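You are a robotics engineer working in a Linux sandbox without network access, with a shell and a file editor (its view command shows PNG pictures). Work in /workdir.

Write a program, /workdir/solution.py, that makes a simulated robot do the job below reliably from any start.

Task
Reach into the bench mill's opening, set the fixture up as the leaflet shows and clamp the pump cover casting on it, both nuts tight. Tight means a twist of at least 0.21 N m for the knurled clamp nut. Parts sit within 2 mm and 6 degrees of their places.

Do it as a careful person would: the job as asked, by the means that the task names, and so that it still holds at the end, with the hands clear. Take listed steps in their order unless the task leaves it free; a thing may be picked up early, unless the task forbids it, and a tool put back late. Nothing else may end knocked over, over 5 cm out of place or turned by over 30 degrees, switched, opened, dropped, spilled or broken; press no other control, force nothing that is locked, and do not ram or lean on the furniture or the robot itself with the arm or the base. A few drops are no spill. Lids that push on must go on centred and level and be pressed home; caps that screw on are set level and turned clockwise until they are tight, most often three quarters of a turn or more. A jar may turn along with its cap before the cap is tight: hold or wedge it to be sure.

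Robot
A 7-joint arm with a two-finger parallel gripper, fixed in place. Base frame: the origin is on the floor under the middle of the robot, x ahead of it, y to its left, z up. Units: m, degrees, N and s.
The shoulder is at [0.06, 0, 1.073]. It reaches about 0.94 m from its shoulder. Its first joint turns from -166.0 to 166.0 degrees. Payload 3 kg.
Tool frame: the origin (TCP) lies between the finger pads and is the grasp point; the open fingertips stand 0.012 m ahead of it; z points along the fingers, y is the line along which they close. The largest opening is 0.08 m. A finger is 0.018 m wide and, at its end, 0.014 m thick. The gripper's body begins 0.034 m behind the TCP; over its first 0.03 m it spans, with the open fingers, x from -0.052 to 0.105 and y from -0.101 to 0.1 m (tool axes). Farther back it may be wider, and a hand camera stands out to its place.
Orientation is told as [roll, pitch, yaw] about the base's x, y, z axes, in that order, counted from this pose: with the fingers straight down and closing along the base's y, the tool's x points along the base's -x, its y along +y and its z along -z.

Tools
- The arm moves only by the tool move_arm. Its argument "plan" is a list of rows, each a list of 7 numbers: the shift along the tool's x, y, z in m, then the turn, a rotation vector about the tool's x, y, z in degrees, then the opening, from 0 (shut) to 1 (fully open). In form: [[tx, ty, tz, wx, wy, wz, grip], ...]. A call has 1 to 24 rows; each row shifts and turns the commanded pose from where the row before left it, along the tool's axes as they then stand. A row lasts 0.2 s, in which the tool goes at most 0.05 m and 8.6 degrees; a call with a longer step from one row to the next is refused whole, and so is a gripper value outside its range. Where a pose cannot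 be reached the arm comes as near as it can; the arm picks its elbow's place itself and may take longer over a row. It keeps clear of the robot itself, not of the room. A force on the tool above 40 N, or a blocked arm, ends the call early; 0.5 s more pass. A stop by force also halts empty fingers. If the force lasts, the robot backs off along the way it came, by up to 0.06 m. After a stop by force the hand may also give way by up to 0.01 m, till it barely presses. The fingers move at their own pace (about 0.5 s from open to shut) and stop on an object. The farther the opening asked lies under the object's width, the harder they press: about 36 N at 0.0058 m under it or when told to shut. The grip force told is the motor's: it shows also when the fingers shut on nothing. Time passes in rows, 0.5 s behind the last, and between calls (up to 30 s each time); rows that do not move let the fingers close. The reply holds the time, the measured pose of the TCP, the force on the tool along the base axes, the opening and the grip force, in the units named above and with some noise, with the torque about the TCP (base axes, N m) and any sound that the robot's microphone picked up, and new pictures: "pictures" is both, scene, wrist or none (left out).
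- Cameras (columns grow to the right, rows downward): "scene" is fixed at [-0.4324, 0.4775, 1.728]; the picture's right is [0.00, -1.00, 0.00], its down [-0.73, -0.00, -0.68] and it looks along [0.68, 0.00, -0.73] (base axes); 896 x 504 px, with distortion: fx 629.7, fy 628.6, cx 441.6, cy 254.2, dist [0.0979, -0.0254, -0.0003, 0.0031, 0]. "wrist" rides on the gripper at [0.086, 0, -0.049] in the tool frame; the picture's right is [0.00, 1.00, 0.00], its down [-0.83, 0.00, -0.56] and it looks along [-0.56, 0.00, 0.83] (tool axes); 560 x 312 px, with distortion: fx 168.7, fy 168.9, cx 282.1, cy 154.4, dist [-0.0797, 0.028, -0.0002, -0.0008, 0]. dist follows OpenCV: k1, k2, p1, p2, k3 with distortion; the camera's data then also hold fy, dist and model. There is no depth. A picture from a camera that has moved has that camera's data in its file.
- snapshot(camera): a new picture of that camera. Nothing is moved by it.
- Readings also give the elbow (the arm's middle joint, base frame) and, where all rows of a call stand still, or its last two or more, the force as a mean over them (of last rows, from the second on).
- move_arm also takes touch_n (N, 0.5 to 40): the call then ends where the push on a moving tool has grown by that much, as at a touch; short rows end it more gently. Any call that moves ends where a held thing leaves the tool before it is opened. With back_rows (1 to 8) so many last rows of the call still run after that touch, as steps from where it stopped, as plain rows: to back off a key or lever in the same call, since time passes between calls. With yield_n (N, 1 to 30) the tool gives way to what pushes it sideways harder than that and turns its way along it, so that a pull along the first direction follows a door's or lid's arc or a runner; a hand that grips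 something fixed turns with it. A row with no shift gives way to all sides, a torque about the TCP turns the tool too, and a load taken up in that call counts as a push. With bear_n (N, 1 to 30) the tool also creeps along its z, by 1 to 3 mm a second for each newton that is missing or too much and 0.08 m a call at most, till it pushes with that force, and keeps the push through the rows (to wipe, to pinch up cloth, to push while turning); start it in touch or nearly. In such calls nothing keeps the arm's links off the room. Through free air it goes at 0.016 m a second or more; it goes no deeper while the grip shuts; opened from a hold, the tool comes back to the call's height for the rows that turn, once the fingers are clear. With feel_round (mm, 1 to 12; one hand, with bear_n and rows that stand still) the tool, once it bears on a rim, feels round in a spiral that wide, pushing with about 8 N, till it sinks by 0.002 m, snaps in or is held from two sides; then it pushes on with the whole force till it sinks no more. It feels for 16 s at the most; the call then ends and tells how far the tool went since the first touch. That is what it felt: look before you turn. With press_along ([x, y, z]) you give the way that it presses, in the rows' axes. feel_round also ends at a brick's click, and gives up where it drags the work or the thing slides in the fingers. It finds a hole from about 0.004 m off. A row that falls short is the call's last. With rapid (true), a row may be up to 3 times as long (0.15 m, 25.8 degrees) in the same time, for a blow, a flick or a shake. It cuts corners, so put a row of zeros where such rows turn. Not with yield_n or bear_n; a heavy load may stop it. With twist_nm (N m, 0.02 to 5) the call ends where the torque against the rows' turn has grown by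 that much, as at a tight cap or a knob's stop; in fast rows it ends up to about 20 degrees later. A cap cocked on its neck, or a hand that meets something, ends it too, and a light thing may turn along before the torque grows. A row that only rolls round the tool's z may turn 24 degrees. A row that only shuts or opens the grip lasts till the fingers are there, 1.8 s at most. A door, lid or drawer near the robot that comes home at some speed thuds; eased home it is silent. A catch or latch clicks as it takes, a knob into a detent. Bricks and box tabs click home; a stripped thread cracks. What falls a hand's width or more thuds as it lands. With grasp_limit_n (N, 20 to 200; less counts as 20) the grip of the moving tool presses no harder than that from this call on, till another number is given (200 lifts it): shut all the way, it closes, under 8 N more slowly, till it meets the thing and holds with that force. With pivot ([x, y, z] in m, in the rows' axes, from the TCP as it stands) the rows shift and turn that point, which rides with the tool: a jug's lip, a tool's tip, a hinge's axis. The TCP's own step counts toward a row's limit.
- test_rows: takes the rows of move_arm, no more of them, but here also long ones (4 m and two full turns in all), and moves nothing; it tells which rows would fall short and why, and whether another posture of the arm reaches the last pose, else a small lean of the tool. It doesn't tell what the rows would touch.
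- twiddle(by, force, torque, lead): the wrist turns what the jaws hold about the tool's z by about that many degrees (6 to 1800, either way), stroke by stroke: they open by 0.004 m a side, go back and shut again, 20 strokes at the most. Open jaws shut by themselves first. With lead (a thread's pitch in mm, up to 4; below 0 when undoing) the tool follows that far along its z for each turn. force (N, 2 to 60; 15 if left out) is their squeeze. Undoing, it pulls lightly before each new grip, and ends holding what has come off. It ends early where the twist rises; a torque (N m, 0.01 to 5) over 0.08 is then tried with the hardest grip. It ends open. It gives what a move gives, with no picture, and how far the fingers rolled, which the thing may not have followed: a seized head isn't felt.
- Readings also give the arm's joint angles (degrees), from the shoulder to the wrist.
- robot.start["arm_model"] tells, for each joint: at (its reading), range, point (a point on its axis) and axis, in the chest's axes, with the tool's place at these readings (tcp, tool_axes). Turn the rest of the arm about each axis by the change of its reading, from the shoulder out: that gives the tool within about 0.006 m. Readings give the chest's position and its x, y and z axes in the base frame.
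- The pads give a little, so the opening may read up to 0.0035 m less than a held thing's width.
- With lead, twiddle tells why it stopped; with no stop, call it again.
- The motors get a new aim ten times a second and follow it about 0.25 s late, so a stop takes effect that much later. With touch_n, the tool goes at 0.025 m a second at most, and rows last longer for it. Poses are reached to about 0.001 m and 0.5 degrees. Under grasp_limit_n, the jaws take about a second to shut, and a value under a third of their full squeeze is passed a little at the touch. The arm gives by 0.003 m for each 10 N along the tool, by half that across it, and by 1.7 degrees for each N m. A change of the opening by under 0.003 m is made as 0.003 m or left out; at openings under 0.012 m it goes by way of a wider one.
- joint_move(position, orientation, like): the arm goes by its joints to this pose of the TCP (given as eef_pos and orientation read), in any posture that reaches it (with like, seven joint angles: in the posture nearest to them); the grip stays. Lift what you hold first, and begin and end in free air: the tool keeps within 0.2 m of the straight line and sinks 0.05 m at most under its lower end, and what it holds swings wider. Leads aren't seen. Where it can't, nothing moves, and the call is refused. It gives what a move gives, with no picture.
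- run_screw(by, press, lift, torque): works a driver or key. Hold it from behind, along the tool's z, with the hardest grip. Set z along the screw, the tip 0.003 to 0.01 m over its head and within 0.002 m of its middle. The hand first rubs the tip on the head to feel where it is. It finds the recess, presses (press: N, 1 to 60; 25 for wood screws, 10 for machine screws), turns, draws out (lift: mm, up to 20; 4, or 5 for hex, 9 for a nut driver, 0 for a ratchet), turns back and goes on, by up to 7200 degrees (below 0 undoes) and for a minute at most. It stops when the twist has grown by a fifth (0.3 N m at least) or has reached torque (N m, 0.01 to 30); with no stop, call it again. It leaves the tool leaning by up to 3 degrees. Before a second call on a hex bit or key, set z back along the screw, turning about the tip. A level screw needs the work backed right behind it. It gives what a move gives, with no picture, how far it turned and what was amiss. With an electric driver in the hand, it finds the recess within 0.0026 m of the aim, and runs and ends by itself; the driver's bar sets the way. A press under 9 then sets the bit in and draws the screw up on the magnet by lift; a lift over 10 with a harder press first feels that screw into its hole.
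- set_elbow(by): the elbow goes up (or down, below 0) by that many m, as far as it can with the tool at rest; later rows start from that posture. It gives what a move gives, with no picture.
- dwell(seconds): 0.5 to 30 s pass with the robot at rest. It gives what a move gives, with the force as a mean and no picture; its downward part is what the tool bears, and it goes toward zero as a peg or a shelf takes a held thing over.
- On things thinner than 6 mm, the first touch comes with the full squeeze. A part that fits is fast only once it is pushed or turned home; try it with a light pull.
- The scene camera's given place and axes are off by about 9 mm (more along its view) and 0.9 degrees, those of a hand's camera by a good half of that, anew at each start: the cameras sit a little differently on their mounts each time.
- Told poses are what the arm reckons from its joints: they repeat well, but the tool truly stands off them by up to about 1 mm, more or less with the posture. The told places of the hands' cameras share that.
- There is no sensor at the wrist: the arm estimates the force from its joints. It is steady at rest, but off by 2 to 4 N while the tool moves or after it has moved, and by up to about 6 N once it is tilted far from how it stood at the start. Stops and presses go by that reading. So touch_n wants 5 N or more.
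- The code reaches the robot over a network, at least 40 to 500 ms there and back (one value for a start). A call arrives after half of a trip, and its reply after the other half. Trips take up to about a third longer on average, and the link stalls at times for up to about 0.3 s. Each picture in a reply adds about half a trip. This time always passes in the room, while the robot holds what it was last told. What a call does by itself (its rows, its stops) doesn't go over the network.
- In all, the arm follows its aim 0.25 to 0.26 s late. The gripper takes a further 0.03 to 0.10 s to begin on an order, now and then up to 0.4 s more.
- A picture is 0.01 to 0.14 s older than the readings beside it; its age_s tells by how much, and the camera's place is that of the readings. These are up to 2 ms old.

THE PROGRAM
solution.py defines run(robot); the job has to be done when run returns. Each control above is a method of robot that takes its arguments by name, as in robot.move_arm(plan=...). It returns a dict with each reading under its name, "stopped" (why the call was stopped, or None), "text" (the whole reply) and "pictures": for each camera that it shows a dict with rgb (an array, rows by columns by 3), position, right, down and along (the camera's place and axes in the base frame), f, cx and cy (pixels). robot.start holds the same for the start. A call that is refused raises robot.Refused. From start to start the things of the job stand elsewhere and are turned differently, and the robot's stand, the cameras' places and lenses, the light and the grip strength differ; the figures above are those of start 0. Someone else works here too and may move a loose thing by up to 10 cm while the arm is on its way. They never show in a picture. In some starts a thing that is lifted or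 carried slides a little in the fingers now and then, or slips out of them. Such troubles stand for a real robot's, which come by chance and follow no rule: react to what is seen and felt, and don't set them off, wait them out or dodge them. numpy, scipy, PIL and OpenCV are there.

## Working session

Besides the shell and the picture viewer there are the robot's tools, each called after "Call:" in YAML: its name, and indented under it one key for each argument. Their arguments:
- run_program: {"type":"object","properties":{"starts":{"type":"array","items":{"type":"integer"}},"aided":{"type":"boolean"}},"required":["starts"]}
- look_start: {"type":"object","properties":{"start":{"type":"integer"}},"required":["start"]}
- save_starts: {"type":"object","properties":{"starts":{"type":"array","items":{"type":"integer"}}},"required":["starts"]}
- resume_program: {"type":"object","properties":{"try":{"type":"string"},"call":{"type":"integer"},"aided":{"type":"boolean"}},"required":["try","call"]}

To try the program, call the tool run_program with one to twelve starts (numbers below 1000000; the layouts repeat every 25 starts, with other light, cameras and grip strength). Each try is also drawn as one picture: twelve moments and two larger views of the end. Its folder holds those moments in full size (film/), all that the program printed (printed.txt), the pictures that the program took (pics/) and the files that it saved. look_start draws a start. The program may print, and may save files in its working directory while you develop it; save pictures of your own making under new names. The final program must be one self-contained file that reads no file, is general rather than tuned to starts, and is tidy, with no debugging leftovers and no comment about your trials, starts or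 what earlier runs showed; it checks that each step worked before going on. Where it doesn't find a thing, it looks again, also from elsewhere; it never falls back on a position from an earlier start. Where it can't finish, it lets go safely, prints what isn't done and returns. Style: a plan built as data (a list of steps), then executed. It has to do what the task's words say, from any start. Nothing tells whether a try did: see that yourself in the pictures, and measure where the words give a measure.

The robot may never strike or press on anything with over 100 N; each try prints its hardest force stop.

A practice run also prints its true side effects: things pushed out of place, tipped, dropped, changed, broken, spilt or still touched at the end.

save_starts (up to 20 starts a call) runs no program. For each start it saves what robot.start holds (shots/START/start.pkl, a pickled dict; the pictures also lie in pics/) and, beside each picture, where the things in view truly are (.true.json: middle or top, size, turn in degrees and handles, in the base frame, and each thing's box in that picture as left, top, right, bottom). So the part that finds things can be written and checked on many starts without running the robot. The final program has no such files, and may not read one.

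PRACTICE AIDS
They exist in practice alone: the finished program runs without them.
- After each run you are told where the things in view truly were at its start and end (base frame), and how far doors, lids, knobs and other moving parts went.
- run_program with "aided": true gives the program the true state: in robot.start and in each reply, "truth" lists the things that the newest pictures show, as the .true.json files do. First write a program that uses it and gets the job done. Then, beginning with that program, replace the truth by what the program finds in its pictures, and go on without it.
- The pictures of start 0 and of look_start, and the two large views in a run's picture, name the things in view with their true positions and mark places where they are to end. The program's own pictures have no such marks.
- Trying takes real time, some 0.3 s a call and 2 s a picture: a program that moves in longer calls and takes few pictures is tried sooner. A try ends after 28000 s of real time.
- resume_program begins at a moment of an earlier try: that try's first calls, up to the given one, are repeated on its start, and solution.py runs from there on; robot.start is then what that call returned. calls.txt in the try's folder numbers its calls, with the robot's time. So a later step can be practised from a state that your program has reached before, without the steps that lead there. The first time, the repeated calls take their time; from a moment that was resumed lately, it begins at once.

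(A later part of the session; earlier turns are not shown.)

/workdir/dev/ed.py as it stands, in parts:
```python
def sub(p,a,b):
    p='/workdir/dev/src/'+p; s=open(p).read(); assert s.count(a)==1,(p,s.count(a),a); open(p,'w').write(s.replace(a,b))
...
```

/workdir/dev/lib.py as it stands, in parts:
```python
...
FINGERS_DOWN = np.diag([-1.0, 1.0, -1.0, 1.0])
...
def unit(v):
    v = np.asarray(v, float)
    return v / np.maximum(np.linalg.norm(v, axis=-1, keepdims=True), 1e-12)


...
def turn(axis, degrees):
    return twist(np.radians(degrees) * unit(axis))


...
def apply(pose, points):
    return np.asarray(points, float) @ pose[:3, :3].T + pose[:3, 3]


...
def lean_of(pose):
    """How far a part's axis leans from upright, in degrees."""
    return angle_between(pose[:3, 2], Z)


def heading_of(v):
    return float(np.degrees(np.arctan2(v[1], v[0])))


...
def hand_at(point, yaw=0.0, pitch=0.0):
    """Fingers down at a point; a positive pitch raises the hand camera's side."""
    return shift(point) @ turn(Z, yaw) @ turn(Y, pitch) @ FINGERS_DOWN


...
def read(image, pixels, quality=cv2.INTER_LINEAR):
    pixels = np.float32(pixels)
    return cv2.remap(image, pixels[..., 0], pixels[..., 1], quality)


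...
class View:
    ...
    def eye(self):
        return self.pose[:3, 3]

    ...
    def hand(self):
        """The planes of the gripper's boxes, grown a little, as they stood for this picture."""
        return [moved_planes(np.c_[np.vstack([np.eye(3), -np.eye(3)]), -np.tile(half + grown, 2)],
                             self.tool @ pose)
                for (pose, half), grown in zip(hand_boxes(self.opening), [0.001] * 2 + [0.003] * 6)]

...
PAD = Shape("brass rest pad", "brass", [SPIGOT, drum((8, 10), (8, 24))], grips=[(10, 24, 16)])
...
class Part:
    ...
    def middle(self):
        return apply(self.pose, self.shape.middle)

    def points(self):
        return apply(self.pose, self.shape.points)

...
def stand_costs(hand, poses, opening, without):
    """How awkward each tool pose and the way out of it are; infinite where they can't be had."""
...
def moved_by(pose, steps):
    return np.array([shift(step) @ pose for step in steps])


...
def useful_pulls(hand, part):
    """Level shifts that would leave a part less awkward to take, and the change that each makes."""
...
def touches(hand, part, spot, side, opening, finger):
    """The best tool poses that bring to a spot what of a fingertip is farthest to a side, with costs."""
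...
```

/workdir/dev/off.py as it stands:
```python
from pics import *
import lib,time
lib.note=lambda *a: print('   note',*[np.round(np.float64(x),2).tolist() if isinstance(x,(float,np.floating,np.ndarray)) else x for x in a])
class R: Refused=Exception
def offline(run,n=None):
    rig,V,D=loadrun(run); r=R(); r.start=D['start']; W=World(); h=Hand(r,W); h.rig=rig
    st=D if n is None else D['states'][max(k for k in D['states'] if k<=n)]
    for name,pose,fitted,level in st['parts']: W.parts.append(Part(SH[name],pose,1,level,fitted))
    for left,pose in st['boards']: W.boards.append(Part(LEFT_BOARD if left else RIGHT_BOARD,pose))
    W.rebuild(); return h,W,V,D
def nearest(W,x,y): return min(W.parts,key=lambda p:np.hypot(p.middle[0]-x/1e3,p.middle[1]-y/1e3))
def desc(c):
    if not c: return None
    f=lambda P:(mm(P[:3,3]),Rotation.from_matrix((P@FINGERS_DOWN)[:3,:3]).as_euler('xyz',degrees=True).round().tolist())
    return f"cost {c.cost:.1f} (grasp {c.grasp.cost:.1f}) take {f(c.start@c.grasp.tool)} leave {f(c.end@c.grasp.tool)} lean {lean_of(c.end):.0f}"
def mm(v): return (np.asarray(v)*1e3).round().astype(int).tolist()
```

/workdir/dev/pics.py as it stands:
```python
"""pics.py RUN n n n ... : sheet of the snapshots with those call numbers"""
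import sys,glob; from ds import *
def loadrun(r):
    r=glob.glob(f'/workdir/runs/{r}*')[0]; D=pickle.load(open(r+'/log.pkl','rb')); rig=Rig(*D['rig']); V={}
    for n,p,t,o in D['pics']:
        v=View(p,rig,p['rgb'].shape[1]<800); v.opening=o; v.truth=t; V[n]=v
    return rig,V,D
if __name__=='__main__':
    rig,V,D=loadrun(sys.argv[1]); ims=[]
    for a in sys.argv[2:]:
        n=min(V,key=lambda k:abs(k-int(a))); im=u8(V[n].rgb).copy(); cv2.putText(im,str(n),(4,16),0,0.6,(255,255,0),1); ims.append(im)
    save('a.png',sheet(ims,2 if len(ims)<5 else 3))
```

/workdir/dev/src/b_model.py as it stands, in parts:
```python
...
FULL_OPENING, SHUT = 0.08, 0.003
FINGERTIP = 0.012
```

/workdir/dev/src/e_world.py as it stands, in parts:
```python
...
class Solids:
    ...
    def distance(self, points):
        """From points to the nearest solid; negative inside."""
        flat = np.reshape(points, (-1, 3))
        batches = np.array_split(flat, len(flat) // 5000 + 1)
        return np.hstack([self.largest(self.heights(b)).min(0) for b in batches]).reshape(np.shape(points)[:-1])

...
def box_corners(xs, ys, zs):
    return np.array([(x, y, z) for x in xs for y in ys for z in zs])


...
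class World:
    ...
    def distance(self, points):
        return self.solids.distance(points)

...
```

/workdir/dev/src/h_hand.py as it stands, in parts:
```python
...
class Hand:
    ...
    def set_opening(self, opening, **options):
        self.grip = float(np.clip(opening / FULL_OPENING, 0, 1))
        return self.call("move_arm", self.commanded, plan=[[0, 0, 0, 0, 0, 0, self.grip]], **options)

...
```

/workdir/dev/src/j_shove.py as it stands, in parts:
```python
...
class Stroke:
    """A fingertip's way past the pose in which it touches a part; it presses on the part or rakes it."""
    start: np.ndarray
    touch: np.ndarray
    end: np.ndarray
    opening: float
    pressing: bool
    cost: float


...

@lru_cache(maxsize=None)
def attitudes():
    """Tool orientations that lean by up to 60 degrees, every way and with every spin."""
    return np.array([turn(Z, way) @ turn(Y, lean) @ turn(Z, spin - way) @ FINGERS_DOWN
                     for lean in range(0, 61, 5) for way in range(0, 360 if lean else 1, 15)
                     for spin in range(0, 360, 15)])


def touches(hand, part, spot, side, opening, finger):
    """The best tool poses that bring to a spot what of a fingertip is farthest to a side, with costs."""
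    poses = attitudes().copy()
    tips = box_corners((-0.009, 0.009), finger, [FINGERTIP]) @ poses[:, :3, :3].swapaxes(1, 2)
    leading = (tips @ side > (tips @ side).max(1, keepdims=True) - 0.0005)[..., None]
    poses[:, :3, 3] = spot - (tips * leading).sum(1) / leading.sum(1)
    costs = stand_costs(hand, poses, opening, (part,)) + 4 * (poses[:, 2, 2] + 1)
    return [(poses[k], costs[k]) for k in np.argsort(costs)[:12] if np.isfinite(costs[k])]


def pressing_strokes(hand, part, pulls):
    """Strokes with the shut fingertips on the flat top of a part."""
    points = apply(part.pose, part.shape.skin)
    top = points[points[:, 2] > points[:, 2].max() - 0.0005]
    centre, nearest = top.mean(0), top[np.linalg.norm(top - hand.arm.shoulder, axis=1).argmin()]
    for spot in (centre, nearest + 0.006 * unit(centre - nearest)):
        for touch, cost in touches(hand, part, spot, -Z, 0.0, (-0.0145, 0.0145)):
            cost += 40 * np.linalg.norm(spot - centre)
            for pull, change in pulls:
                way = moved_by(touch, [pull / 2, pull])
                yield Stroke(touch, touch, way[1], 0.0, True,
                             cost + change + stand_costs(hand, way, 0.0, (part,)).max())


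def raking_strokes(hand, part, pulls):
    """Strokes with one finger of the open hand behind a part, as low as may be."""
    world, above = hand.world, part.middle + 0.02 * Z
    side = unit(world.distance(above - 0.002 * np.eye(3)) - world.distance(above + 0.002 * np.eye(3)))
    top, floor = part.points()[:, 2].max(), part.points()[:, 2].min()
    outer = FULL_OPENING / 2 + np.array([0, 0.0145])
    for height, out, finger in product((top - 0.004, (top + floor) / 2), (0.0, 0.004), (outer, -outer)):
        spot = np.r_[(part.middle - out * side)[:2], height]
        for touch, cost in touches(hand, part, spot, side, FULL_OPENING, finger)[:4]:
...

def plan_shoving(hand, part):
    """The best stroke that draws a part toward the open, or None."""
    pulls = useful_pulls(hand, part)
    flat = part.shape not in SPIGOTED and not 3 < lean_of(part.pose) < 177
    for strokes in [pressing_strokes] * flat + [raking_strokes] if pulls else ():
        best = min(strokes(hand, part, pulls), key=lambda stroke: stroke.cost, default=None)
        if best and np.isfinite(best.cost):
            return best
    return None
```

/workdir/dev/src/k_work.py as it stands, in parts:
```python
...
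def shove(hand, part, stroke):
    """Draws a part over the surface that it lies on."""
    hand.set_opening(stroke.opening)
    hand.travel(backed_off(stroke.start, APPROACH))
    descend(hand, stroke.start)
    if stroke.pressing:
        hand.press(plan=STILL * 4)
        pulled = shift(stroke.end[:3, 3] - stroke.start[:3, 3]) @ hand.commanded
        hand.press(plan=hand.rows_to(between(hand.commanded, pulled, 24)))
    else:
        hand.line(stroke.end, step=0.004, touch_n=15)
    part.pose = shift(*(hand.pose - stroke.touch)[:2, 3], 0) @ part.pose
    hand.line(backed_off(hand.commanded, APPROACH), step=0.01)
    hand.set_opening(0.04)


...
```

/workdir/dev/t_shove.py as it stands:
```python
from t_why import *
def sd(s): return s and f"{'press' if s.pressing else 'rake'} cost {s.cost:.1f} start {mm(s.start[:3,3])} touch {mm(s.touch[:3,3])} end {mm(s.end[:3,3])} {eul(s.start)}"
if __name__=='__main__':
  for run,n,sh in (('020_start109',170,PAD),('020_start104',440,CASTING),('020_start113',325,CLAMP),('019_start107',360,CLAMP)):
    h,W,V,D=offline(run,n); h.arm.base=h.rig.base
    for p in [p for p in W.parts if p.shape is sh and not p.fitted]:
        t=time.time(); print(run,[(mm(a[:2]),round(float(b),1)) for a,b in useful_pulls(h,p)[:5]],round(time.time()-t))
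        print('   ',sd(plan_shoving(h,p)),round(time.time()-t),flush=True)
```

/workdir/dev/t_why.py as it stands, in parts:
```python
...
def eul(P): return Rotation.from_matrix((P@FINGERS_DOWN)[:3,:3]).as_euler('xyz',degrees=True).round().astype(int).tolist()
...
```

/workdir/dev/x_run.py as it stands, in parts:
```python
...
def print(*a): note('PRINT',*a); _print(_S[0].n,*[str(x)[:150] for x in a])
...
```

```bash
cd /workdir/dev; cat > t_rake.py <<'E'
from t_why import *
h,W,V,D=offline('020_start109',170); h.arm.base=h.rig.base
for p in [p for p in W.parts if p.shape is PAD and not p.fitted]:
    print(mm(p.middle), lean_of(p.pose), mm(p.points().min(0)), mm(p.points().max(0)))
    pulls=useful_pulls(h,p); print([(mm(a[:2]),round(float(b),1)) for a,b in pulls])
    above=p.middle+0.02*Z
    side = unit(W.distance(above - 0.002 * np.eye(3)) - W.distance(above + 0.002 * np.eye(3))); print('side',side)
    top, floor = p.points()[:, 2].max(), p.points()[:, 2].min()
    outer = FULL_OPENING / 2 + np.array([0, 0.0145])
    for height, out, finger in product((top - 0.004, (top + floor) / 2), (0.0, 0.004), (outer, -outer)):
        spot = np.r_[(p.middle - out * side)[:2], height]
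        T=touches(h,p,spot,side,FULL_OPENING,finger)
        print(mm(spot),finger,len(T),[(eul(t),round(c,1)) for t,c in T[:3]])
E
time python t_rake.py
```

```text
[88, 215, 742] 0.0 [80, 207, 730] [96, 223, 754]
[([-80, 0], -1.1), ([-50, 0], -0.7), ([-46, 19], -0.5), ([-25, 0], -0.3)]
side [ 0. -1.  0.]
[88, 215, 750] [0.04   0.0545] 0 []
[88, 215, 750] [-0.04   -0.0545] 3 [([0, 25, 90], np.float64(0.9)), ([-7, 24, 89], np.float64(2.3)), ([0, 30, 90], np.float64(3.6))]
[88, 219, 750] [0.04   0.0545] 0 []
[88, 219, 750] [-0.04   -0.0545] 4 [([-7, 24, 89], np.float64(1.3)), ([0, 25, 90], np.float64(1.3)), ([0, 20, 90], np.float64(1.5))]
[88, 215, 742] [0.04   0.0545] 0 []
[88, 215, 742] [-0.04   -0.0545] 0 []
[88, 219, 742] [0.04   0.0545] 0 []
[88, 219, 742] [-0.04   -0.0545] 0 []
real	0m3.585s
user	0m5.485s
sys	0m0.608s
```

```bash
cd /workdir/dev; cat >> t_rake.py <<'E'
    spot=np.r_[p.middle[:2],top-0.004]
    touch,cost=touches(h,p,spot,side,FULL_OPENING,-outer)[0]
    pull=pulls[0][0]
    starts = moved_by(touch, [-back * unit(pull) for back in np.arange(0.0, 0.045, 0.003)])
    ok,below,beside,l,l2,lk,j=why(h,starts,FULL_OPENING,())
    for k in range(len(starts)): print(k*3,mm(starts[k,:3,3]),np.round([below[k]*1e3,beside[k]*1e3,l[k],l2[k],lk[k]*1e3],1))
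    for f in (0.5,1):
      ends=moved_by(touch,[f*(pull-d*Z) for d in (0.012,0.008,0.004,0)])
      ok,below,beside,l,l2,lk,j=why(h,ends,FULL_OPENING,(p,))
      for k in range(len(ends)): print(k*3,mm(ends[k,:3,3]),np.round([below[k]*1e3,beside[k]*1e3,l[k],l2[k],lk[k]*1e3],1))
E
time python t_rake.py | tail -23; python pics.py 020_start109 165 168 2>&1 | tail -2
```

```text
0 [41, 228, 757] [-5.9 -2.6 19.9 24.2 36.2]
3 [44, 228, 757] [-4.4 -2.6 17.6 22.3 36.2]
6 [47, 228, 757] [-4.4 -1.9 14.9 20.2 36.2]
9 [50, 228, 757] [-3.5 -1.9 11.8 17.9 36.2]
12 [53, 228, 757] [-1.8 -1.2  7.6 15.3 36.2]
15 [56, 228, 757] [ 0.2  0.2 -1.5 12.2 36.1]
18 [59, 228, 757] [ 0.4  3.2 -1.   8.2 35. ]
21 [62, 228, 757] [-0.8  2.8 -1.  -0.7 33.6]
24 [65, 228, 757] [-0.8  2.2 -1.  -1.  31.8]
27 [68, 228, 757] [-1.5  1.6 -1.  -1.  30.7]
30 [71, 228, 757] [-2.   1.3 -1.  -1.  30.4]
33 [74, 228, 757] [-2.   0.4 -1.  -1.  29.6]
36 [77, 228, 757] [-3.3  0.4 -1.  -1.  28.6]
39 [80, 228, 757] [-3.3 -0.9 -1.  -1.  27.6]
42 [83, 228, 757] [-1.3 -0.3 -1.  -1.  26.7]
0 [1, 228, 751] [ 3.   8.  36.5 41.7 36.2]
3 [1, 228, 753] [ 3.   8.  36.7 42.  36.2]
6 [1, 228, 755] [ 3.   8.  37.  42.2 36.2]
9 [1, 228, 757] [ 3.   8.  37.2 42.3 36.2]
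0 [-39, 228, 745] [ 0.4  4.4 42.6 47.9 36.2]
3 [-39, 228, 749] [ 3.   8.  43.1 48.4 36.2]
6 [-39, 228, 753] [ 3.   8.  43.6 48.8 36.2]
9 [-39, 228, 757] [ 3.   8.  44.1 49.2 36.2]
real	0m3.772s
user	0m5.978s
sys	0m0.522s
```

```bash
cd /workdir/dev; cat > t_rake2.py <<'E'
from t_why import *
h,W,V,D=offline('020_start109',170); h.arm.base=h.rig.base
print(mm(h.arm.shoulder))
p=nearest(W,88,215)
outer = FULL_OPENING / 2 + np.array([0, 0.0145])
A=np.array([turn(Y,-roll)@turn(X,-lean)@turn(Z,spin)@FINGERS_DOWN for roll in range(-6,19,2) for lean in range(10,41,2) for spin in range(-130,-49,5)])
print(len(A), eul(A[len(A)//2]))
A=np.array([turn(Y,-roll)@turn(X,-lean)@turn(Z,spin)@FINGERS_DOWN for roll in range(-6,19,2) for lean in range(10,41,2) for spin in list(range(50,131,5))+list(range(-130,-49,5))])
for y,z,x in product((0.215,0.219,0.222),(0.750,0.747,0.744),(0.098,)):
    poses=A.copy()
    fin=np.where(poses[:,0,1]>0,1,-1)
    corner=np.stack([np.where(poses[:,1,0]>0,-0.009,0.009),fin*0.04,np.full(len(A),FINGERTIP)],1)
    poses[:,:3,3]=(x,y,z)-np.einsum('nij,nj->ni',poses[:,:3,:3],corner)
    c=np.concatenate([stand_costs(h,poses[i:i+1000],FULL_OPENING,()) for i in range(0,len(A),1000)])
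    print(x,y,z,np.isfinite(c).sum(),[(eul(poses[k]),round(c[k],1)) for k in np.argsort(c)[:3] if np.isfinite(c[k])],flush=True)
E
time python t_rake2.py
```

```text
[-634, -84, 1073]
3536 [22, -15, -134]
0.098 0.215 0.75 12 [([-7, 25, 83], np.float64(5.6)), ([-7, 28, 87], np.float64(5.7)), ([-2, 28, 94], np.float64(5.7))]
0.098 0.215 0.747 1 [([-4, 30, 92], np.float64(7.6))]
0.098 0.215 0.744 0 []
0.098 0.219 0.75 10 [([-4, 26, 93], np.float64(2.7)), ([-7, 26, 87], np.float64(3.0)), ([-2, 26, 94], np.float64(3.0))]
0.098 0.219 0.747 2 [([-4, 28, 92], np.float64(7.3)), ([-2, 28, 94], np.float64(8.0))]
0.098 0.219 0.744 0 []
0.098 0.222 0.75 17 [([-4, 24, 88], np.float64(1.8)), ([-7, 24, 87], np.float64(1.9)), ([0, 24, 95], np.float64(2.1))]
0.098 0.222 0.747 0 []
0.098 0.222 0.744 0 []
real	0m6.010s
user	0m10.482s
sys	0m0.443s
```

```bash
cd /workdir/dev; cat ed.py; python - <<'E'
from ed import *
f='src/j_shove.py'
s=open(f).read()
a=s.index('@lru_cache(maxsize=None)\ndef attitudes'); b=s.index('def plan_shoving')
new='''@lru_cache(maxsize=None)
def pressing_attitudes():
    """Tool orientations that lean by up to 60 degrees, every way and with every spin."""
    return np.array([turn(Z, way) @ turn(Y, lean) @ turn(Z, spin - way) @ FINGERS_DOWN
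                     for lean in range(0, 61, 5) for way in range(0, 360 if lean else 1, 15)
                     for spin in range(0, 360, 15)])


@lru_cache(maxsize=None)
def raking_attitudes():
    """Tool orientations in which the fingers close roughly along y."""
    return np.array([hand_at((0, 0, 0), yaw, pitch) @ turn(X, roll) for yaw, pitch, roll in
                     product(range(-20, 21, 5), range(-44, 45, 2), range(-12, 13, 3))])


def touches(hand, attitudes, corners, spot, side, opening, without):
    """The best tool poses that bring to a spot those of some corners that are farthest to a side."""
    poses = attitudes.copy()
    corners = corners @ poses[:, :3, :3].swapaxes(1, 2)
    leading = (corners @ side > (corners @ side).max(1, keepdims=True) - 0.0005)[..., None]
    poses[:, :3, 3] = spot - (corners * leading).sum(1) / leading.sum(1)
    costs = stand_costs(hand, poses, opening, without) + 4 * (poses[:, 2, 2] + 1)
    return [(poses[k], costs[k]) for k in np.argsort(costs)[:12] if np.isfinite(costs[k])]


def pressing_strokes(hand, part, pulls):
    """Strokes with the shut fingertips on the flat top of a part."""
    points = apply(part.pose, part.shape.skin)
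    top = points[points[:, 2] > points[:, 2].max() - 0.0005]
    centre, nearest = top.mean(0), top[np.linalg.norm(top - hand.arm.shoulder, axis=1).argmin()]
    tips = box_corners((-0.009, 0.009), (-0.0145, 0.0145), [FINGERTIP])
    for spot in (centre, nearest + 0.006 * unit(centre - nearest)):
        for start, cost in touches(hand, pressing_attitudes(), tips, spot, -Z, 0.0, (part,)):
            cost += 40 * np.linalg.norm(spot - centre)
            for pull, change in pulls:
                way = moved_by(start, [pull / 2, pull])
                yield Stroke(start, way[1], True, cost + change + stand_costs(hand, way, 0.0, (part,)).max())


def raking_strokes(hand, part, pulls):
    """Strokes with one finger of the open hand behind a part, as low as may be."""
    world, above, points = hand.world, part.middle + 0.02 * Z, part.points()
    side = unit(world.distance(above - 0.002 * np.eye(3)) - world.distance(above + 0.002 * np.eye(3)))
    floor, top = points[:, 2].min(), points[:, 2].max()
    heights = np.arange(top - 0.003, floor + 0.002, -0.004)
    for (pull, change), finger, out in product(pulls[:3], (1, -1), (0.0, 0.004)):
        attitudes = turn(Z, heading_of(pull) + 90 * finger) @ raking_attitudes()
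        tip = box_corners((-0.009, 0.009), [finger * FULL_OPENING / 2], [FINGERTIP])
        behind = ((part.middle - points) @ unit(pull)).max() + 0.002
        for height in heights:
            spot = np.r_[(part.middle - out * side - behind * unit(pull))[:2], height]
            starts = touches(hand, attitudes, tip, spot, side, FULL_OPENING, ())
            if not starts:
                break
            for (start, cost), drop in product(starts[:4], np.arange(0, height - floor, 0.003)):
                way = moved_by(start, np.outer((0.25, 0.5, 1.0), pull - drop * Z))
                cost += 2 * change + stand_costs(hand, way, FULL_OPENING, (part,)).max()
                yield Stroke(start, way[-1], False, cost + 200 * (2 * (height - floor) - drop + out))


'''
s=s[:a]+new+s[b:]
s=s.replace('''    """A fingertip's way past the pose in which it touches a part; it presses on the part or rakes it."""
    start: np.ndarray
    touch: np.ndarray
    end: np.ndarray
    opening: float
''','''    """The tool's way as it presses on a part with shut fingers, or rakes it with open ones."""
    start: np.ndarray
    end: np.ndarray
''')
open(f,'w').write(s)
sub('src/k_work.py','hand.set_opening(stroke.opening)','hand.set_opening(0.0 if stroke.pressing else FULL_OPENING)')
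sub('src/k_work.py','stroke.touch','stroke.start')
sub('t_shove.py',' touch {mm(s.touch[:3,3])}','')
E
python build.py x_log.py x_run.py; time python t_shove.py
```

```text
def sub(p,a,b):
    p='/workdir/dev/src/'+p; s=open(p).read(); assert s.count(a)==1,(p,s.count(a),a); open(p,'w').write(s.replace(a,b))
def span(p,a,b,new):
    """replace from the start of a up to the start of b (None: to the end)"""
    p='/workdir/dev/src/'+p; s=open(p).read(); i=s.index(a); j=len(s) if b is None else s.index(b,i+1); open(p,'w').write(s[:i]+new+s[j:])
020_start109 [([-80, 0], -1.1), ([-50, 0], -0.7), ([-46, 19], -0.5), ([-25, 0], -0.3)] 0Traceback (most recent call last):
  File "<stdin>", line 77, in <module>
  File "/workdir/dev/ed.py", line 2, in sub
    p='/workdir/dev/src/'+p; s=open(p).read(); assert s.count(a)==1,(p,s.count(a),a); open(p,'w').write(s.replace(a,b))
                               ~~~~^^^
FileNotFoundError: [Errno 2] No such file or directory: '/workdir/dev/src/src/k_work.py'
Traceback (most recent call last):
  File "/workdir/dev/t_shove.py", line 8, in <module>
    print('   ',sd(plan_shoving(h,p)),round(time.time()-t),flush=True)
                ~~^^^^^^^^^^^^^^^^^^^
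  File "/workdir/dev/t_shove.py", line 2, in sd
    def sd(s): return s and f"{'press' if s.pressing else 'rake'} cost {s.cost:.1f} start {mm(s.start[:3,3])} touch {mm(s.touch[:3,3])} end {mm(s.end[:3,3])} {eul(s.start)}"
                                                                                                                        ^^^^^^^
AttributeError: 'Stroke' object has no attribute 'touch'

real	0m11.698s
user	0m18.724s
sys	0m0.607s
```

```bash
cd /workdir/dev; python - <<'E'
from ed import *
sub('k_work.py','hand.set_opening(stroke.opening)','hand.set_opening(0.0 if stroke.pressing else FULL_OPENING)')
sub('k_work.py','stroke.touch','stroke.start')
sub('j_shove.py','''                cost += 2 * change + stand_costs(hand, way, FULL_OPENING, (part,)).max()
                yield Stroke(start, way[-1], False, cost + 200 * (2 * (height - floor) - drop + out))''','''                along = 2 * change + stand_costs(hand, way, FULL_OPENING, (part,)).max()
                yield Stroke(start, way[-1], False, cost + along + 200 * (2 * (height - floor) - drop + out))''')
s=open('t_shove.py').read().replace(' touch {mm(s.touch[:3,3])}',''); open('t_shove.py','w').write(s)
E
python build.py x_log.py x_run.py; time python t_shove.py
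```

```text
020_start109 [([-80, 0], -1.1), ([-50, 0], -0.7), ([-46, 19], -0.5), ([-25, 0], -0.3)] 0
    rake cost 9.2 start [58, 231, 756] end [-22, 231, 750] [-3, 24, 90] 11
020_start104 [([-74, -31], -0.9), ([-80, 0], -0.7), ([-46, 19], -0.7), ([-50, 0], -0.5), ([-18, 18], -0.4)] 2
    press cost 1.1 start [77, -284, 777] end [3, -315, 777] [-25, 0, 75] 12
020_start113 [([-74, -31], -1.6), ([-80, 0], -1.3), ([-74, 31], -1.2), ([-50, 0], -0.9), ([-46, 19], -0.7)] 1
    press cost -0.3 start [131, -283, 759] end [58, -314, 759] [-19, 5, 89] 7
019_start107 [([-25, 0], -0.9), ([-23, -10], -0.9), ([-23, 10], -0.9), ([-19, -46], -0.8), ([-19, 46], -0.8)] 0
    press cost -0.2 start [-191, 37, 754] end [-216, 37, 754] [0, 0, 0] 11
real	0m42.562s
user	0m58.736s
sys	0m1.224s
```

Call:
run_program:
  starts: [109,101,104,105,112,113]
  aided: true

```text
start 109: the program ran to its end; ended at 1030 s after 750 calls; force stops 0; side effects: none; picture: runs/021_start109/film.png
truly, at the start (base frame, m): brass rest pad middle [0.054, 0.721, 0.742], turned 147.0 degrees; brass rest pad middle [0.361, 0.72, 0.742], turned -26.0 degrees; brass rest pad middle [0.245, 0.399, 0.742], turned 107.0 degrees; locating pin middle [0.171, 0.506, 0.75], turned -164.0 degrees; heel post middle [0.108, 0.512, 0.75], turned -141.0 degrees; strap clamp middle [0.465, 0.178, 0.736], turned 64.0 degrees; thick washer middle [0.087, 0.638, 0.755], turned 45.0 degrees; locating pin middle [0.276, 0.359, 0.75], turned -141.0 degrees; heel post middle [0.284, 0.431, 0.75], turned -69.0 degrees; strap clamp middle [0.687, 0.169, 0.748], turned -36.0 degrees; thick washer middle [0.13, 0.596, 0.755], turned 45.0 degrees; pump cover casting middle [0.714, 0.278, 0.745], turned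 -45.0 degrees; knurled clamp nut middle [0.544, 0.104, 0.743], turned 135.0 degrees
truly, at the end (base frame, m): brass rest pad middle [0.414, 0.543, 0.837], turned -142.0 degrees; brass rest pad middle [0.338, 0.708, 0.738], turned -42.0 degrees; brass rest pad middle [0.486, 0.47, 0.837], turned 14.0 degrees; locating pin middle [0.171, 0.506, 0.75], turned -164.0 degrees; heel post middle [0.108, 0.512, 0.75], turned -141.0 degrees; strap clamp middle [0.465, 0.178, 0.736], turned 64.0 degrees; thick washer middle [0.087, 0.638, 0.755], turned 45.0 degrees; locating pin middle [0.276, 0.359, 0.75], turned -141.0 degrees; heel post middle [0.284, 0.431, 0.75], turned -69.0 degrees; strap clamp middle [0.687, 0.169, 0.748], turned -36.0 degrees; thick washer middle [0.13, 0.596, 0.755], turned 45.0 degrees; pump cover casting middle [0.714, 0.278, 0.745], turned -45.0 degrees; knurled clamp nut middle [0.544, 0.104, 0.743], turned 135.0 degrees; knurled clamp nut middle [0.754, 0.368, 0.739], turned 10.0 degrees; parts board middle [0.585, 0.184, 0.737], turned -41.0 degrees; parts board middle [0.168, 0.677, 0.743], turned -45.0 degrees
126 front rest pad: the brass rest pad is no longer where it was
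207 front rest pad: there was no brass rest pad between the fingers
385 stock: missing ['brass rest pad']
385 front rest pad: no loose brass rest pad has been found
539 stock: missing ['brass rest pad']
539 front rest pad: no loose brass rest pad has been found
747 stock: missing ['brass rest pad']
747 front rest pad: no loose brass rest pad has been found
747 Stopped: no loose brass rest pad has been found. Not done: front rest pad, left locating pin, right locating pin, left heel post, right heel post, cas

start 101: the program ran to its end; ended at 1191 s after 454 calls; force stops 0; side effects: none; picture: runs/021_start101/film.png
truly, at the start (base frame, m): brass rest pad middle [0.236, 0.263, 0.742], turned 149.0 degrees; brass rest pad middle [0.28, 0.274, 0.742], turned -58.0 degrees; brass rest pad middle [0.136, 0.589, 0.742], turned 113.0 degrees; locating pin middle [0.096, 0.609, 0.75], turned -54.0 degrees; heel post middle [0.193, 0.638, 0.75], turned -51.0 degrees; strap clamp middle [0.474, 0.059, 0.736], turned 144.0 degrees; thick washer middle [0.109, 0.441, 0.755], turned 45.0 degrees; locating pin middle [0.29, 0.235, 0.75], turned 122.0 degrees; heel post middle [0.411, 0.124, 0.75], turned 76.0 degrees; strap clamp middle [0.581, -0.073, 0.742], turned 131.0 degrees; thick washer middle [0.152, 0.399, 0.755], turned 45.0 degrees; pump cover casting middle [0.741, 0.14, 0.745], turned 177.0 degrees; knurled clamp nut middle [0.675, -0.064, 0.742], turned -153.0 degrees; knurled clamp nut middle [0.627, 0.055, 0.754], turned 11.0 degrees; parts board middle [0.191, 0.48, 0.743], turned -45.0 degrees
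truly, at the end (base frame, m): brass rest pad middle [0.449, 0.366, 0.837], turned -126.0 degrees; locating pin middle [0.434, 0.328, 0.846], turned -32.0 degrees; heel post middle [0.403, 0.411, 0.845], turned 33.0 degrees; strap clamp middle [0.424, 0.39, 0.863], turned 135.0 degrees; thick washer middle [0.424, 0.39, 0.871], turned 137.0 degrees; locating pin middle [0.486, 0.279, 0.846], turned -160.0 degrees; heel post middle [0.567, 0.247, 0.845], turned -157.0 degrees; strap clamp middle [0.546, 0.268, 0.863], turned -45.0 degrees; thick washer middle [0.545, 0.269, 0.871], turned 136.0 degrees; pump cover casting middle [0.478, 0.323, 0.864], turned -43.0 degrees; knurled clamp nut middle [0.546, 0.269, 0.883], turned -154.0 degrees; knurled clamp nut middle [0.424, 0.39, 0.883], turned -92.0 degrees; parts board middle [0.19, 0.48, 0.743], turned -45.0 degrees; parts board middle [0.624, 0.011, 0.737], turned -47.0 degrees
451 The fixture is set up and the casting is clamped.

start 104: the program ran to its end; ended at 1411 s after 576 calls; force stops 0; side effects: none; picture: runs/021_start104/film.png
truly, at the start (base frame, m): brass rest pad middle [0.529, -0.138, 0.742], turned -38.0 degrees; brass rest pad middle [0.298, 0.015, 0.742], turned 84.0 degrees; brass rest pad middle [0.307, -0.087, 0.742], turned -170.0 degrees; locating pin middle [0.474, 0.092, 0.75], turned -26.0 degrees; strap clamp middle [0.408, -0.7, 0.751], turned -155.0 degrees; thick washer middle [0.363, -0.01, 0.755], turned 0.0 degrees; locating pin middle [0.526, 0.057, 0.75], turned 174.0 degrees; heel post middle [0.407, 0.094, 0.75], turned -19.0 degrees; strap clamp middle [0.44, -0.609, 0.751], turned -17.0 degrees; thick washer middle [0.363, -0.07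, 0.755], turned 0.0 degrees; pump cover casting middle [0.603, -0.654, 0.745], turned -63.0 degrees; knurled clamp nut middle [0.29, -0.738, 0.739], turned -1.0 degrees; knurled clamp nut middle [0.284, -0.423, 0.739], turned -2.0 degrees
truly, at the end (base frame, m): locating pin middle [0.491, -0.324, 0.846], turned -1.0 degrees; heel post middle [0.526, -0.244, 0.845], turned 102.0 degrees; strap clamp middle [0.527, -0.273, 0.863], turned 90.0 degrees; thick washer middle [0.526, -0.446, 0.871], turned 88.0 degrees; locating pin middle [0.49, -0.396, 0.846], turned 159.0 degrees; heel post middle [0.526, -0.476, 0.845], turned -11.0 degrees; strap clamp middle [0.526, -0.447, 0.863], turned -90.0 degrees; thick washer middle [0.526, -0.274, 0.871], turned 22.0 degrees; pump cover casting middle [0.517, -0.361, 0.864], turned -90.0 degrees; knurled clamp nut middle [0.526, -0.446, 0.883], turned -60.0 degrees; knurled clamp nut middle [0.526, -0.274, 0.883], turned -43.0 degrees; parts board middle [0.384, -0.666, 0.737], turned -94.0 degrees; parts board middle [0.448, -0.04, 0.743], turned -90.0 degrees
89 right rest pad: the brass rest pad left the fingers
267 left heel post: the heel post left the fingers
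573 The fixture is set up and the casting is clamped.

start 105: the program ran to its end; ended at 1159 s after 418 calls; force stops 0; side effects: none; picture: runs/021_start105/film.png
truly, at the start (base frame, m): brass rest pad middle [0.463, 0.187, 0.742], turned 84.0 degrees; brass rest pad middle [0.513, 0.441, 0.746], turned -134.0 degrees; brass rest pad middle [0.45, 0.388, 0.742], turned -28.0 degrees; locating pin middle [0.556, 0.512, 0.75], turned -180.0 degrees; heel post middle [0.471, 0.065, 0.75], turned 117.0 degrees; strap clamp middle [0.464, -0.271, 0.751], turned 21.0 degrees; thick washer middle [0.513, 0.39, 0.755], turned 0.0 degrees; locating pin middle [0.645, 0.261, 0.75], turned 127.0 degrees; heel post middle [0.668, 0.504, 0.75], turned -167.0 degrees; strap clamp middle [0.475, 0.001, 0.736], turned -11.0 degrees; thick washer middle [0.513, 0.33, 0.755], turned 0.0 degrees; pump cover casting middle [0.731, -0.282, 0.745], turned 141.0 degrees; knurled clamp nut middle [0.473, -0.123, 0.739], turned 31.0 degrees
truly, at the end (base frame, m): locating pin middle [0.64, 0.076, 0.845], turned -144.0 degrees; heel post middle [0.676, 0.156, 0.845], turned -138.0 degrees; strap clamp middle [0.676, 0.127, 0.863], turned 90.0 degrees; thick washer middle [0.676, 0.126, 0.871], turned 92.0 degrees; locating pin middle [0.64, 0.004, 0.845], turned 100.0 degrees; strap clamp middle [0.676, -0.047, 0.863], turned -90.0 degrees; thick washer middle [0.676, -0.046, 0.871], turned 22.0 degrees; pump cover casting middle [0.667, 0.04, 0.864], turned -90.0 degrees; knurled clamp nut middle [0.676, -0.046, 0.883], turned -113.0 degrees; knurled clamp nut middle [0.676, 0.126, 0.883], turned -24.0 degrees; parts board middle [0.53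, -0.289, 0.737], turned -91.0 degrees; parts board middle [0.598, 0.36, 0.743], turned -90.0 degrees
414 The fixture is set up and the casting is clamped.

start 112: the program ran to its end; ended at 1178 s after 408 calls; force stops 0; side effects: none; picture: runs/021_start112/film.png
truly, at the start (base frame, m): brass rest pad middle [0.27, 0.69, 0.747], turned 146.0 degrees; brass rest pad middle [0.028, 0.654, 0.742], turned -64.0 degrees; brass rest pad middle [0.313, 0.307, 0.742], turned 68.0 degrees; locating pin middle [0.073, 0.658, 0.75], turned 60.0 degrees; heel post middle [0.111, 0.633, 0.75], turned 93.0 degrees; strap clamp middle [0.562, 0.023, 0.751], turned -165.0 degrees; thick washer middle [0.122, 0.532, 0.755], turned 45.0 degrees; locating pin middle [0.31, 0.545, 0.75], turned -171.0 degrees; heel post middle [0.298, 0.598, 0.755], turned -156.0 degrees; strap clamp middle [0.666, -0.031, 0.736], turned -141.0 degrees; thick washer middle [0.165, 0.49, 0.755], turned 45.0 degrees; pump cover casting middle [0.71, 0.195, 0.745], turned -148.0 degrees; knurled clamp nut middle [0.409, 0.153, 0.739], turned -61.0 degrees; knurled clamp nut middle [0.68, 0.064, 0.754], turned 160.0 degrees; parts board middle [0.589, 0.063, 0.737], turned -46.0 degrees
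truly, at the end (base frame, m): locating pin middle [0.434, 0.4, 0.845], turned 36.0 degrees; heel post middle [0.403, 0.482, 0.845], turned 170.0 degrees; strap clamp middle [0.546, 0.339, 0.863], turned -45.0 degrees; thick washer middle [0.545, 0.339, 0.871], turned 130.0 degrees; locating pin middle [0.485, 0.349, 0.846], turned 162.0 degrees; strap clamp middle [0.424, 0.461, 0.863], turned 135.0 degrees; thick washer middle [0.424, 0.46, 0.871], turned 66.0 degrees; pump cover casting middle [0.478, 0.393, 0.864], turned -45.0 degrees; knurled clamp nut middle [0.424, 0.461, 0.883], turned -85.0 degrees; knurled clamp nut middle [0.546, 0.339, 0.883], turned 107.0 degrees; parts board middle [0.589, 0.063, 0.737], turned -46.0 degrees; parts board middle [0.204, 0.571, 0.743], turned -45.0 degrees
405 The fixture is set up and the casting is clamped.

start 113: the program ran to its end; ended at 1130 s after 477 calls; force stops 0; side effects: none; picture: runs/021_start113/film.png
truly, at the start (base frame, m): brass rest pad middle [0.708, 0.344, 0.742], turned -139.0 degrees; brass rest pad middle [0.482, 0.045, 0.742], turned -12.0 degrees; brass rest pad middle [0.468, 0.0, 0.742], turned 128.0 degrees; locating pin middle [0.659, 0.334, 0.75], turned -39.0 degrees; heel post middle [0.457, 0.101, 0.75], turned 142.0 degrees; strap clamp middle [0.797, -0.386, 0.736], turned 176.0 degrees; thick washer middle [0.513, 0.24, 0.755], turned 0.0 degrees; locating pin middle [0.486, -0.087, 0.75], turned -134.0 degrees; heel post middle [0.452, -0.128, 0.75], turned -1.0 degrees; strap clamp middle [0.651, -0.359, 0.736], turned -149.0 degrees; thick washer middle [0.513, 0.18, 0.755], turned 0.0 degrees; pump cover casting middle [0.758, -0.515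, 0.745], turned 159.0 degrees; knurled clamp nut middle [0.473, -0.265, 0.739], turned -95.0 degrees; knurled clamp nut middle [0.446, -0.401, 0.742], turned 114.0 degrees
truly, at the end (base frame, m): locating pin middle [0.64, -0.073, 0.846], turned -9.0 degrees; heel post middle [0.676, 0.006, 0.845], turned -123.0 degrees; strap clamp middle [0.677, -0.022, 0.863], turned 90.0 degrees; locating pin middle [0.64, -0.145, 0.846], turned -142.0 degrees; heel post middle [0.676, -0.226, 0.845], turned 91.0 degrees; strap clamp middle [0.676, -0.197, 0.863], turned -90.0 degrees; pump cover casting middle [0.667, -0.109, 0.864], turned -90.0 degrees; knurled clamp nut middle [0.676, -0.024, 0.883], turned 169.0 degrees; knurled clamp nut middle [0.676, -0.196, 0.883], turned 60.0 degrees; parts board middle [0.542, -0.425, 0.737], turned -79.0 degrees; parts board middle [0.598, 0.21, 0.743], turned -90.0 degrees
474 The fixture is set up and the casting is clamped.
```

```bash
cd /workdir/dev; ./lg 021_start109 95 215 170 | grep -v snapshot | head -130
```

```text
95 {plan: 4} p=[-220.0,69.4,784.4] o=[0.1,-0.1,172.5] F=[0.5,-0.1,-1.0] gap=14.8 
96 J p=[-219.8,69.5,803.9] o=[0.1,-0.1,172.5] F=[0.7,2.4,-1.3] gap=14.8 
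97 J p=[-110.0,8.9,877.9] o=[0.1,0.0,0.1] F=[0.3,2.1,-1.2] gap=14.8 
98 J p=[0.2,-51.3,891.6] o=[0.1,-0.1,74.7] F=[0.4,0.9,-0.5] gap=14.4 
99 J p=[0.2,-51.6,871.0] o=[0.1,-0.1,75.2] F=[-0.1,0.8,0.2] gap=14.4 
   # hold brass rest pad 0.25 0.26 -0.01 -2.48
   # truehold [1.43,0.07,-0.32] tilt 0 believed 0.14 
101 {plan: 1,touch_n: 8} p=[0.2,-51.6,871.1] o=[0.1,-0.1,75.2] F=[-0.2,0.8,0.3] gap=14.4 
102 {plan: 12,touch_n: 6} p=[0.4,-52.0,858.1] o=[0.1,-0.1,75.2] F=[-0.4,0.5,0.9] gap=14.4 STOP 11 touch
103 {bear_n: 10,pa,plan: 2,feel_round: 3} p=[0.0,-52.2,848.9] o=[-0.3,-0.2,75.2] F=[-0.0,-0.3,0.4] gap=14.8 STOP 2: it sank and bears again,or is held from two sides
104 {plan: 1} p=[-0.1,-52.2,848.8] o=[-0.3,-0.2,75.2] F=[-0.4,0.1,0.2] gap=27.7 
105 {plan: 5} p=[-0.2,-52.0,894.0] o=[-0.3,-0.3,75.2] F=[0.0,0.7,0.9] gap=27.7 
   # seat brass rest pad 0.55 1.08 7.8
   # STEP front rest pad cpu 26.71
107 J p=[-70.3,-52.1,914.2] o=[-0.4,-0.3,75.2] F=[0.9,0.6,0.0] gap=27.7 
108 J p=[-99.9,129.2,910.6] o=[-0.0,-0.1,0.0] F=[-0.1,1.1,-0.3] gap=27.7 
109 J p=[-56.0,309.7,846.6] o=[0.3,34.1,140.2] F=[-2.2,-0.5,-0.7] gap=27.7 
110 J p=[13.6,274.5,826.6] o=[0.2,34.0,140.0] F=[-1.3,0.6,0.2] gap=27.7 
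112 J p=[40.0,297.5,825.7] o=[-0.1,34.2,119.9] F=[-1.1,0.1,0.5] gap=27.7 
   # plan brass rest pad [90.07,212.6,742.0] 0.0 0.78 None
   # tidy None None None None False 9.62
114 {plan: 1} p=[40.5,297.5,826.5] o=[-0.1,33.9,120.0] F=[-0.3,0.4,0.3] gap=80.2 
115 J p=[57.6,228.5,872.0] o=[-3.0,25.8,89.8] F=[-0.1,1.3,1.0] gap=80.2 
116 {plan: 15,touch_n: 10} p=[57.8,229.0,801.2] o=[-3.0,26.0,90.0] F=[0.5,0.1,1.5] gap=80.2 
117 {plan: 1,touch_n: 8} p=[58.7,229.1,781.2] o=[-3.0,26.0,90.0] F=[0.3,0.7,0.9] gap=80.2 
118 {plan: 9,touch_n: 7} p=[60.3,229.2,758.0] o=[-3.0,26.0,90.0] F=[0.2,1.5,-0.9] gap=80.2 STOP 9 touch
119 {plan: 21,touch_n: 15} p=[-21.5,229.9,750.9] o=[-3.0,26.0,90.0] F=[0.9,1.3,1.3] gap=80.2 
120 {plan: 5} p=[-23.9,229.4,794.9] o=[-2.9,26.0,90.0] F=[-0.2,0.9,1.0] gap=80.2 
121 {plan: 1} p=[-24.3,230.1,794.9] o=[-3.0,26.0,90.0] F=[-0.3,1.3,1.0] gap=39.9 
122 {plan: 5} p=[-23.8,229.6,867.7] o=[-3.0,25.9,90.0] F=[-0.1,0.6,-0.7] gap=39.9 
123 J p=[-4.1,282.6,806.9] o=[-0.2,17.2,100.1] F=[-1.3,0.8,-1.4] gap=39.9 
125 J p=[-4.0,282.1,806.9] o=[-0.3,17.1,100.0] F=[-1.1,0.6,-1.7] gap=39.9 
   # PRINT front rest pad: the brass rest pad is no longer where it was
127 {plan: 1} p=[-4.0,282.1,806.8] o=[-0.3,17.1,100.0] F=[-1.1,0.7,-1.8] gap=39.9 
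128 {plan: 7,touch_n: 15} p=[-4.2,282.0,836.6] o=[-0.3,17.1,100.1] F=[0.3,-0.4,0.3] gap=39.9 
129 J p=[-4.5,282.1,855.8] o=[-0.2,17.1,100.1] F=[-1.0,0.6,0.0] gap=39.9 
130 J p=[-100.0,109.6,904.7] o=[0.1,0.3,-0.2] F=[0.8,1.5,0.8] gap=39.9 
131 J p=[-192.0,-62.6,893.2] o=[0.4,33.8,20.2] F=[0.3,1.4,1.0] gap=39.9 
132 J p=[-191.7,-62.1,873.9] o=[0.2,33.9,20.1] F=[0.6,1.0,0.6] gap=39.9 
134 J p=[-152.1,-293.6,873.7] o=[0.1,33.7,20.1] F=[1.1,1.1,0.2] gap=39.9 
136 J p=[-49.3,-220.4,873.6] o=[0.1,33.9,39.8] F=[1.4,1.8,0.0] gap=39.9 
138 J p=[-7.7,-306.4,899.6] o=[0.0,17.0,-40.0] F=[-0.4,0.5,1.3] gap=39.9 
139 J p=[62.0,-306.4,879.4] o=[-0.1,17.1,-39.9] F=[2.1,1.1,-1.7] gap=39.9 
141 J p=[-51.4,-426.6,873.8] o=[0.1,34.0,-80.0] F=[0.5,-0.4,1.9] gap=39.9 
143 J p=[-51.2,-426.4,894.2] o=[-0.0,33.9,-80.0] F=[0.6,-0.0,-1.0] gap=39.9 
144 J p=[-121.1,-167.4,923.9] o=[-0.2,0.1,0.0] F=[0.9,2.2,-0.7] gap=39.9 
145 J p=[-191.4,92.1,893.8] o=[0.1,33.9,-19.9] F=[1.2,-0.9,-0.5] gap=39.9 
146 J p=[-190.6,90.5,873.6] o=[-0.1,33.8,-20.0] F=[0.6,0.6,1.8] gap=39.9 
148 J p=[-157.4,247.6,873.9] o=[0.1,33.9,-40.0] F=[1.7,-0.3,0.0] gap=39.9 
150 J p=[-48.0,228.3,873.1] o=[-0.1,33.9,-60.1] F=[1.4,1.7,-0.4] gap=39.9 
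152 J p=[-48.0,227.6,893.0] o=[0.1,33.8,-60.0] F=[1.7,0.6,-0.6] gap=39.9 
153 J p=[-99.6,241.2,938.9] o=[0.0,0.0,0.1] F=[-0.4,0.4,-0.7] gap=39.9 
154 J p=[66.0,255.4,924.5] o=[-0.1,0.1,-79.9] F=[0.9,0.9,0.2] gap=39.9 
155 J p=[66.1,255.4,904.7] o=[-0.1,0.1,-79.8] F=[0.1,2.5,1.2] gap=39.9 
157 J p=[19.4,403.1,873.2] o=[-0.1,33.9,-80.1] F=[1.1,0.3,0.3] gap=39.9 
159 J p=[-77.1,467.7,873.5] o=[-0.1,34.2,-60.2] F=[1.7,0.8,-1.3] gap=39.9 
161 J p=[-177.8,418.2,873.7] o=[0.0,33.8,-39.9] F=[1.0,1.3,0.0] gap=39.9 
163 J p=[43.2,258.4,806.1] o=[0.2,33.7,120.2] F=[1.2,1.6,0.4] gap=39.9 
165 J p=[43.2,258.4,806.3] o=[0.1,33.7,120.0] F=[1.1,1.6,0.4] gap=39.9 
167 J p=[-27.3,293.5,859.5] o=[0.0,33.8,120.0] F=[-1.3,1.1,-0.7] gap=39.9 
168 J p=[-164.3,-29.8,889.7] o=[0.0,-0.3,0.0] F=[0.7,1.7,0.1] gap=39.9 
169 J p=[-302.0,-353.0,860.5] o=[0.2,16.9,0.2] F=[1.3,2.0,-1.3] gap=39.9 
170 J p=[-232.0,-353.3,800.3] o=[0.1,16.9,0.1] F=[0.1,1.9,-0.8] gap=39.9 
172 J p=[-259.2,-362.2,805.0] o=[0.1,0.1,-120.0] F=[-0.3,0.0,1.6] gap=39.9 
174 J p=[-259.8,-362.0,825.2] o=[0.0,0.1,-119.9] F=[-0.4,1.3,1.2] gap=39.9 
175 J p=[-242.9,84.0,852.6] o=[0.0,-0.2,0.4] F=[0.2,0.8,0.0] gap=39.9 
176 J p=[-225.1,530.6,820.1] o=[0.1,17.0,-40.0] F=[0.5,1.3,-0.1] gap=39.9 
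177 J p=[-225.1,530.2,800.8] o=[0.1,17.0,-40.0] F=[1.3,0.4,-0.6] gap=39.9 
179 J p=[-245.7,551.5,805.5] o=[0.0,0.1,80.1] F=[-0.4,0.7,0.7] gap=39.9 
181 J p=[-246.4,550.9,825.8] o=[0.0,0.0,80.0] F=[1.2,0.1,-1.0] gap=39.9 
182 J p=[-256.5,75.3,852.8] o=[0.1,0.0,0.0] F=[0.8,0.8,-1.0] gap=39.9 
183 J p=[-266.5,-399.9,820.4] o=[0.1,17.0,100.2] F=[-0.4,0.7,1.1] gap=39.9 
184 J p=[-266.1,-399.3,800.3] o=[0.1,16.9,100.1] F=[-1.1,0.2,1.0] gap=39.9 
186 J p=[-253.2,-425.3,804.8] o=[-0.1,0.0,-20.1] F=[0.5,-1.5,0.5] gap=39.9 
188 J p=[-235.6,-401.8,800.2] o=[-0.0,17.1,0.0] F=[2.3,-0.9,0.3] gap=39.9 
190 J p=[-262.1,-410.7,805.7] o=[0.2,-0.1,-120.1] F=[0.0,0.7,-0.2] gap=39.9 
   # stock casting[26,-348]/0/0.59 clamp[-223,-242]/0/0.59 clamp[-73,-406]/18/0.56 nut[-219,-351]/65/0.54 nut[115,-313]/0/0.64 post[-236,247]/0/0.59 post[-171,65]/0/0.45 
192 J p=[-332.4,-410.2,919.9] o=[0.2,-0.1,-120.0] F=[-0.2,2.2,0.6] gap=39.9 
193 J p=[-180.8,-59.7,950.2] o=[-0.3,0.0,0.0] F=[-0.9,0.5,-0.1] gap=39.9 
194 J p=[-28.2,291.3,920.0] o=[0.2,34.1,120.1] F=[-1.0,1.3,-0.4] gap=39.9 
195 J p=[42.1,255.4,807.1] o=[0.2,34.0,119.9] F=[-0.7,0.6,-0.2] gap=39.9 
197 J p=[41.9,255.4,806.8] o=[0.1,34.0,119.9] F=[-1.0,0.6,0.3] gap=39.9 
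   # plan brass rest pad [60.11,220.71,742.0] 0.0 0.41 9.24
199 {plan: 1} p=[41.9,255.5,806.7] o=[0.1,34.0,119.9] F=[-1.0,0.6,0.3] gap=20.9 
200 J p=[-10.7,255.8,945.7] o=[-0.1,24.7,90.0] F=[1.2,1.6,0.2] gap=20.9 
201 J p=[59.3,220.4,925.6] o=[0.1,24.8,90.1] F=[-0.1,0.4,0.5] gap=20.9 
202 {plan: 24,touch_n: 10} p=[59.1,219.4,809.7] o=[0.1,24.8,90.1] F=[-1.3,1.8,1.5] gap=20.9 
203 {plan: 1,touch_n: 10} p=[60.1,218.8,805.3] o=[0.0,24.8,90.0] F=[-1.1,1.4,0.9] gap=20.9 
205 {plan: 1,touch_n: 8} p=[59.2,219.5,784.9] o=[0.1,24.8,90.0] F=[-1.3,-0.4,1.8] gap=20.9 
206 {plan: 9,touch_n: 7} p=[59.7,219.8,760.1] o=[0.0,24.8,90.0] F=[1.0,0.8,1.1] gap=20.9 
207 {plan: 1} p=[59.6,219.7,759.9] o=[0.0,24.8,90.0] F=[1.0,0.8,1.2] gap=0.0 
   # PRINT front rest pad: there was no brass rest pad between the fingers
208 {plan: 1} p=[59.7,219.8,760.0] o=[0.0,24.8,90.0] F=[1.0,1.0,1.0] gap=8.0 
209 {plan: 7,touch_n: 15} p=[59.7,219.7,790.2] o=[0.0,24.8,90.0] F=[-0.6,1.5,-0.2] gap=8.0 
210 {plan: 8} p=[59.1,219.5,897.2] o=[0.1,24.8,90.1] F=[-0.1,0.6,-0.7] gap=8.0 
211 J p=[-11.0,254.3,917.5] o=[0.0,24.8,90.0] F=[0.1,0.1,0.4] gap=8.0 
212 J p=[-128.0,62.6,935.4] o=[-0.0,0.2,0.1] F=[0.4,1.1,-0.3] gap=8.0 
213 J p=[-244.7,-128.5,893.7] o=[-0.4,33.9,-0.3] F=[0.6,1.9,0.6] gap=8.0 
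214 J p=[-175.4,-128.9,873.3] o=[0.1,34.2,-0.1] F=[-0.1,0.6,1.7] gap=8.0 
```

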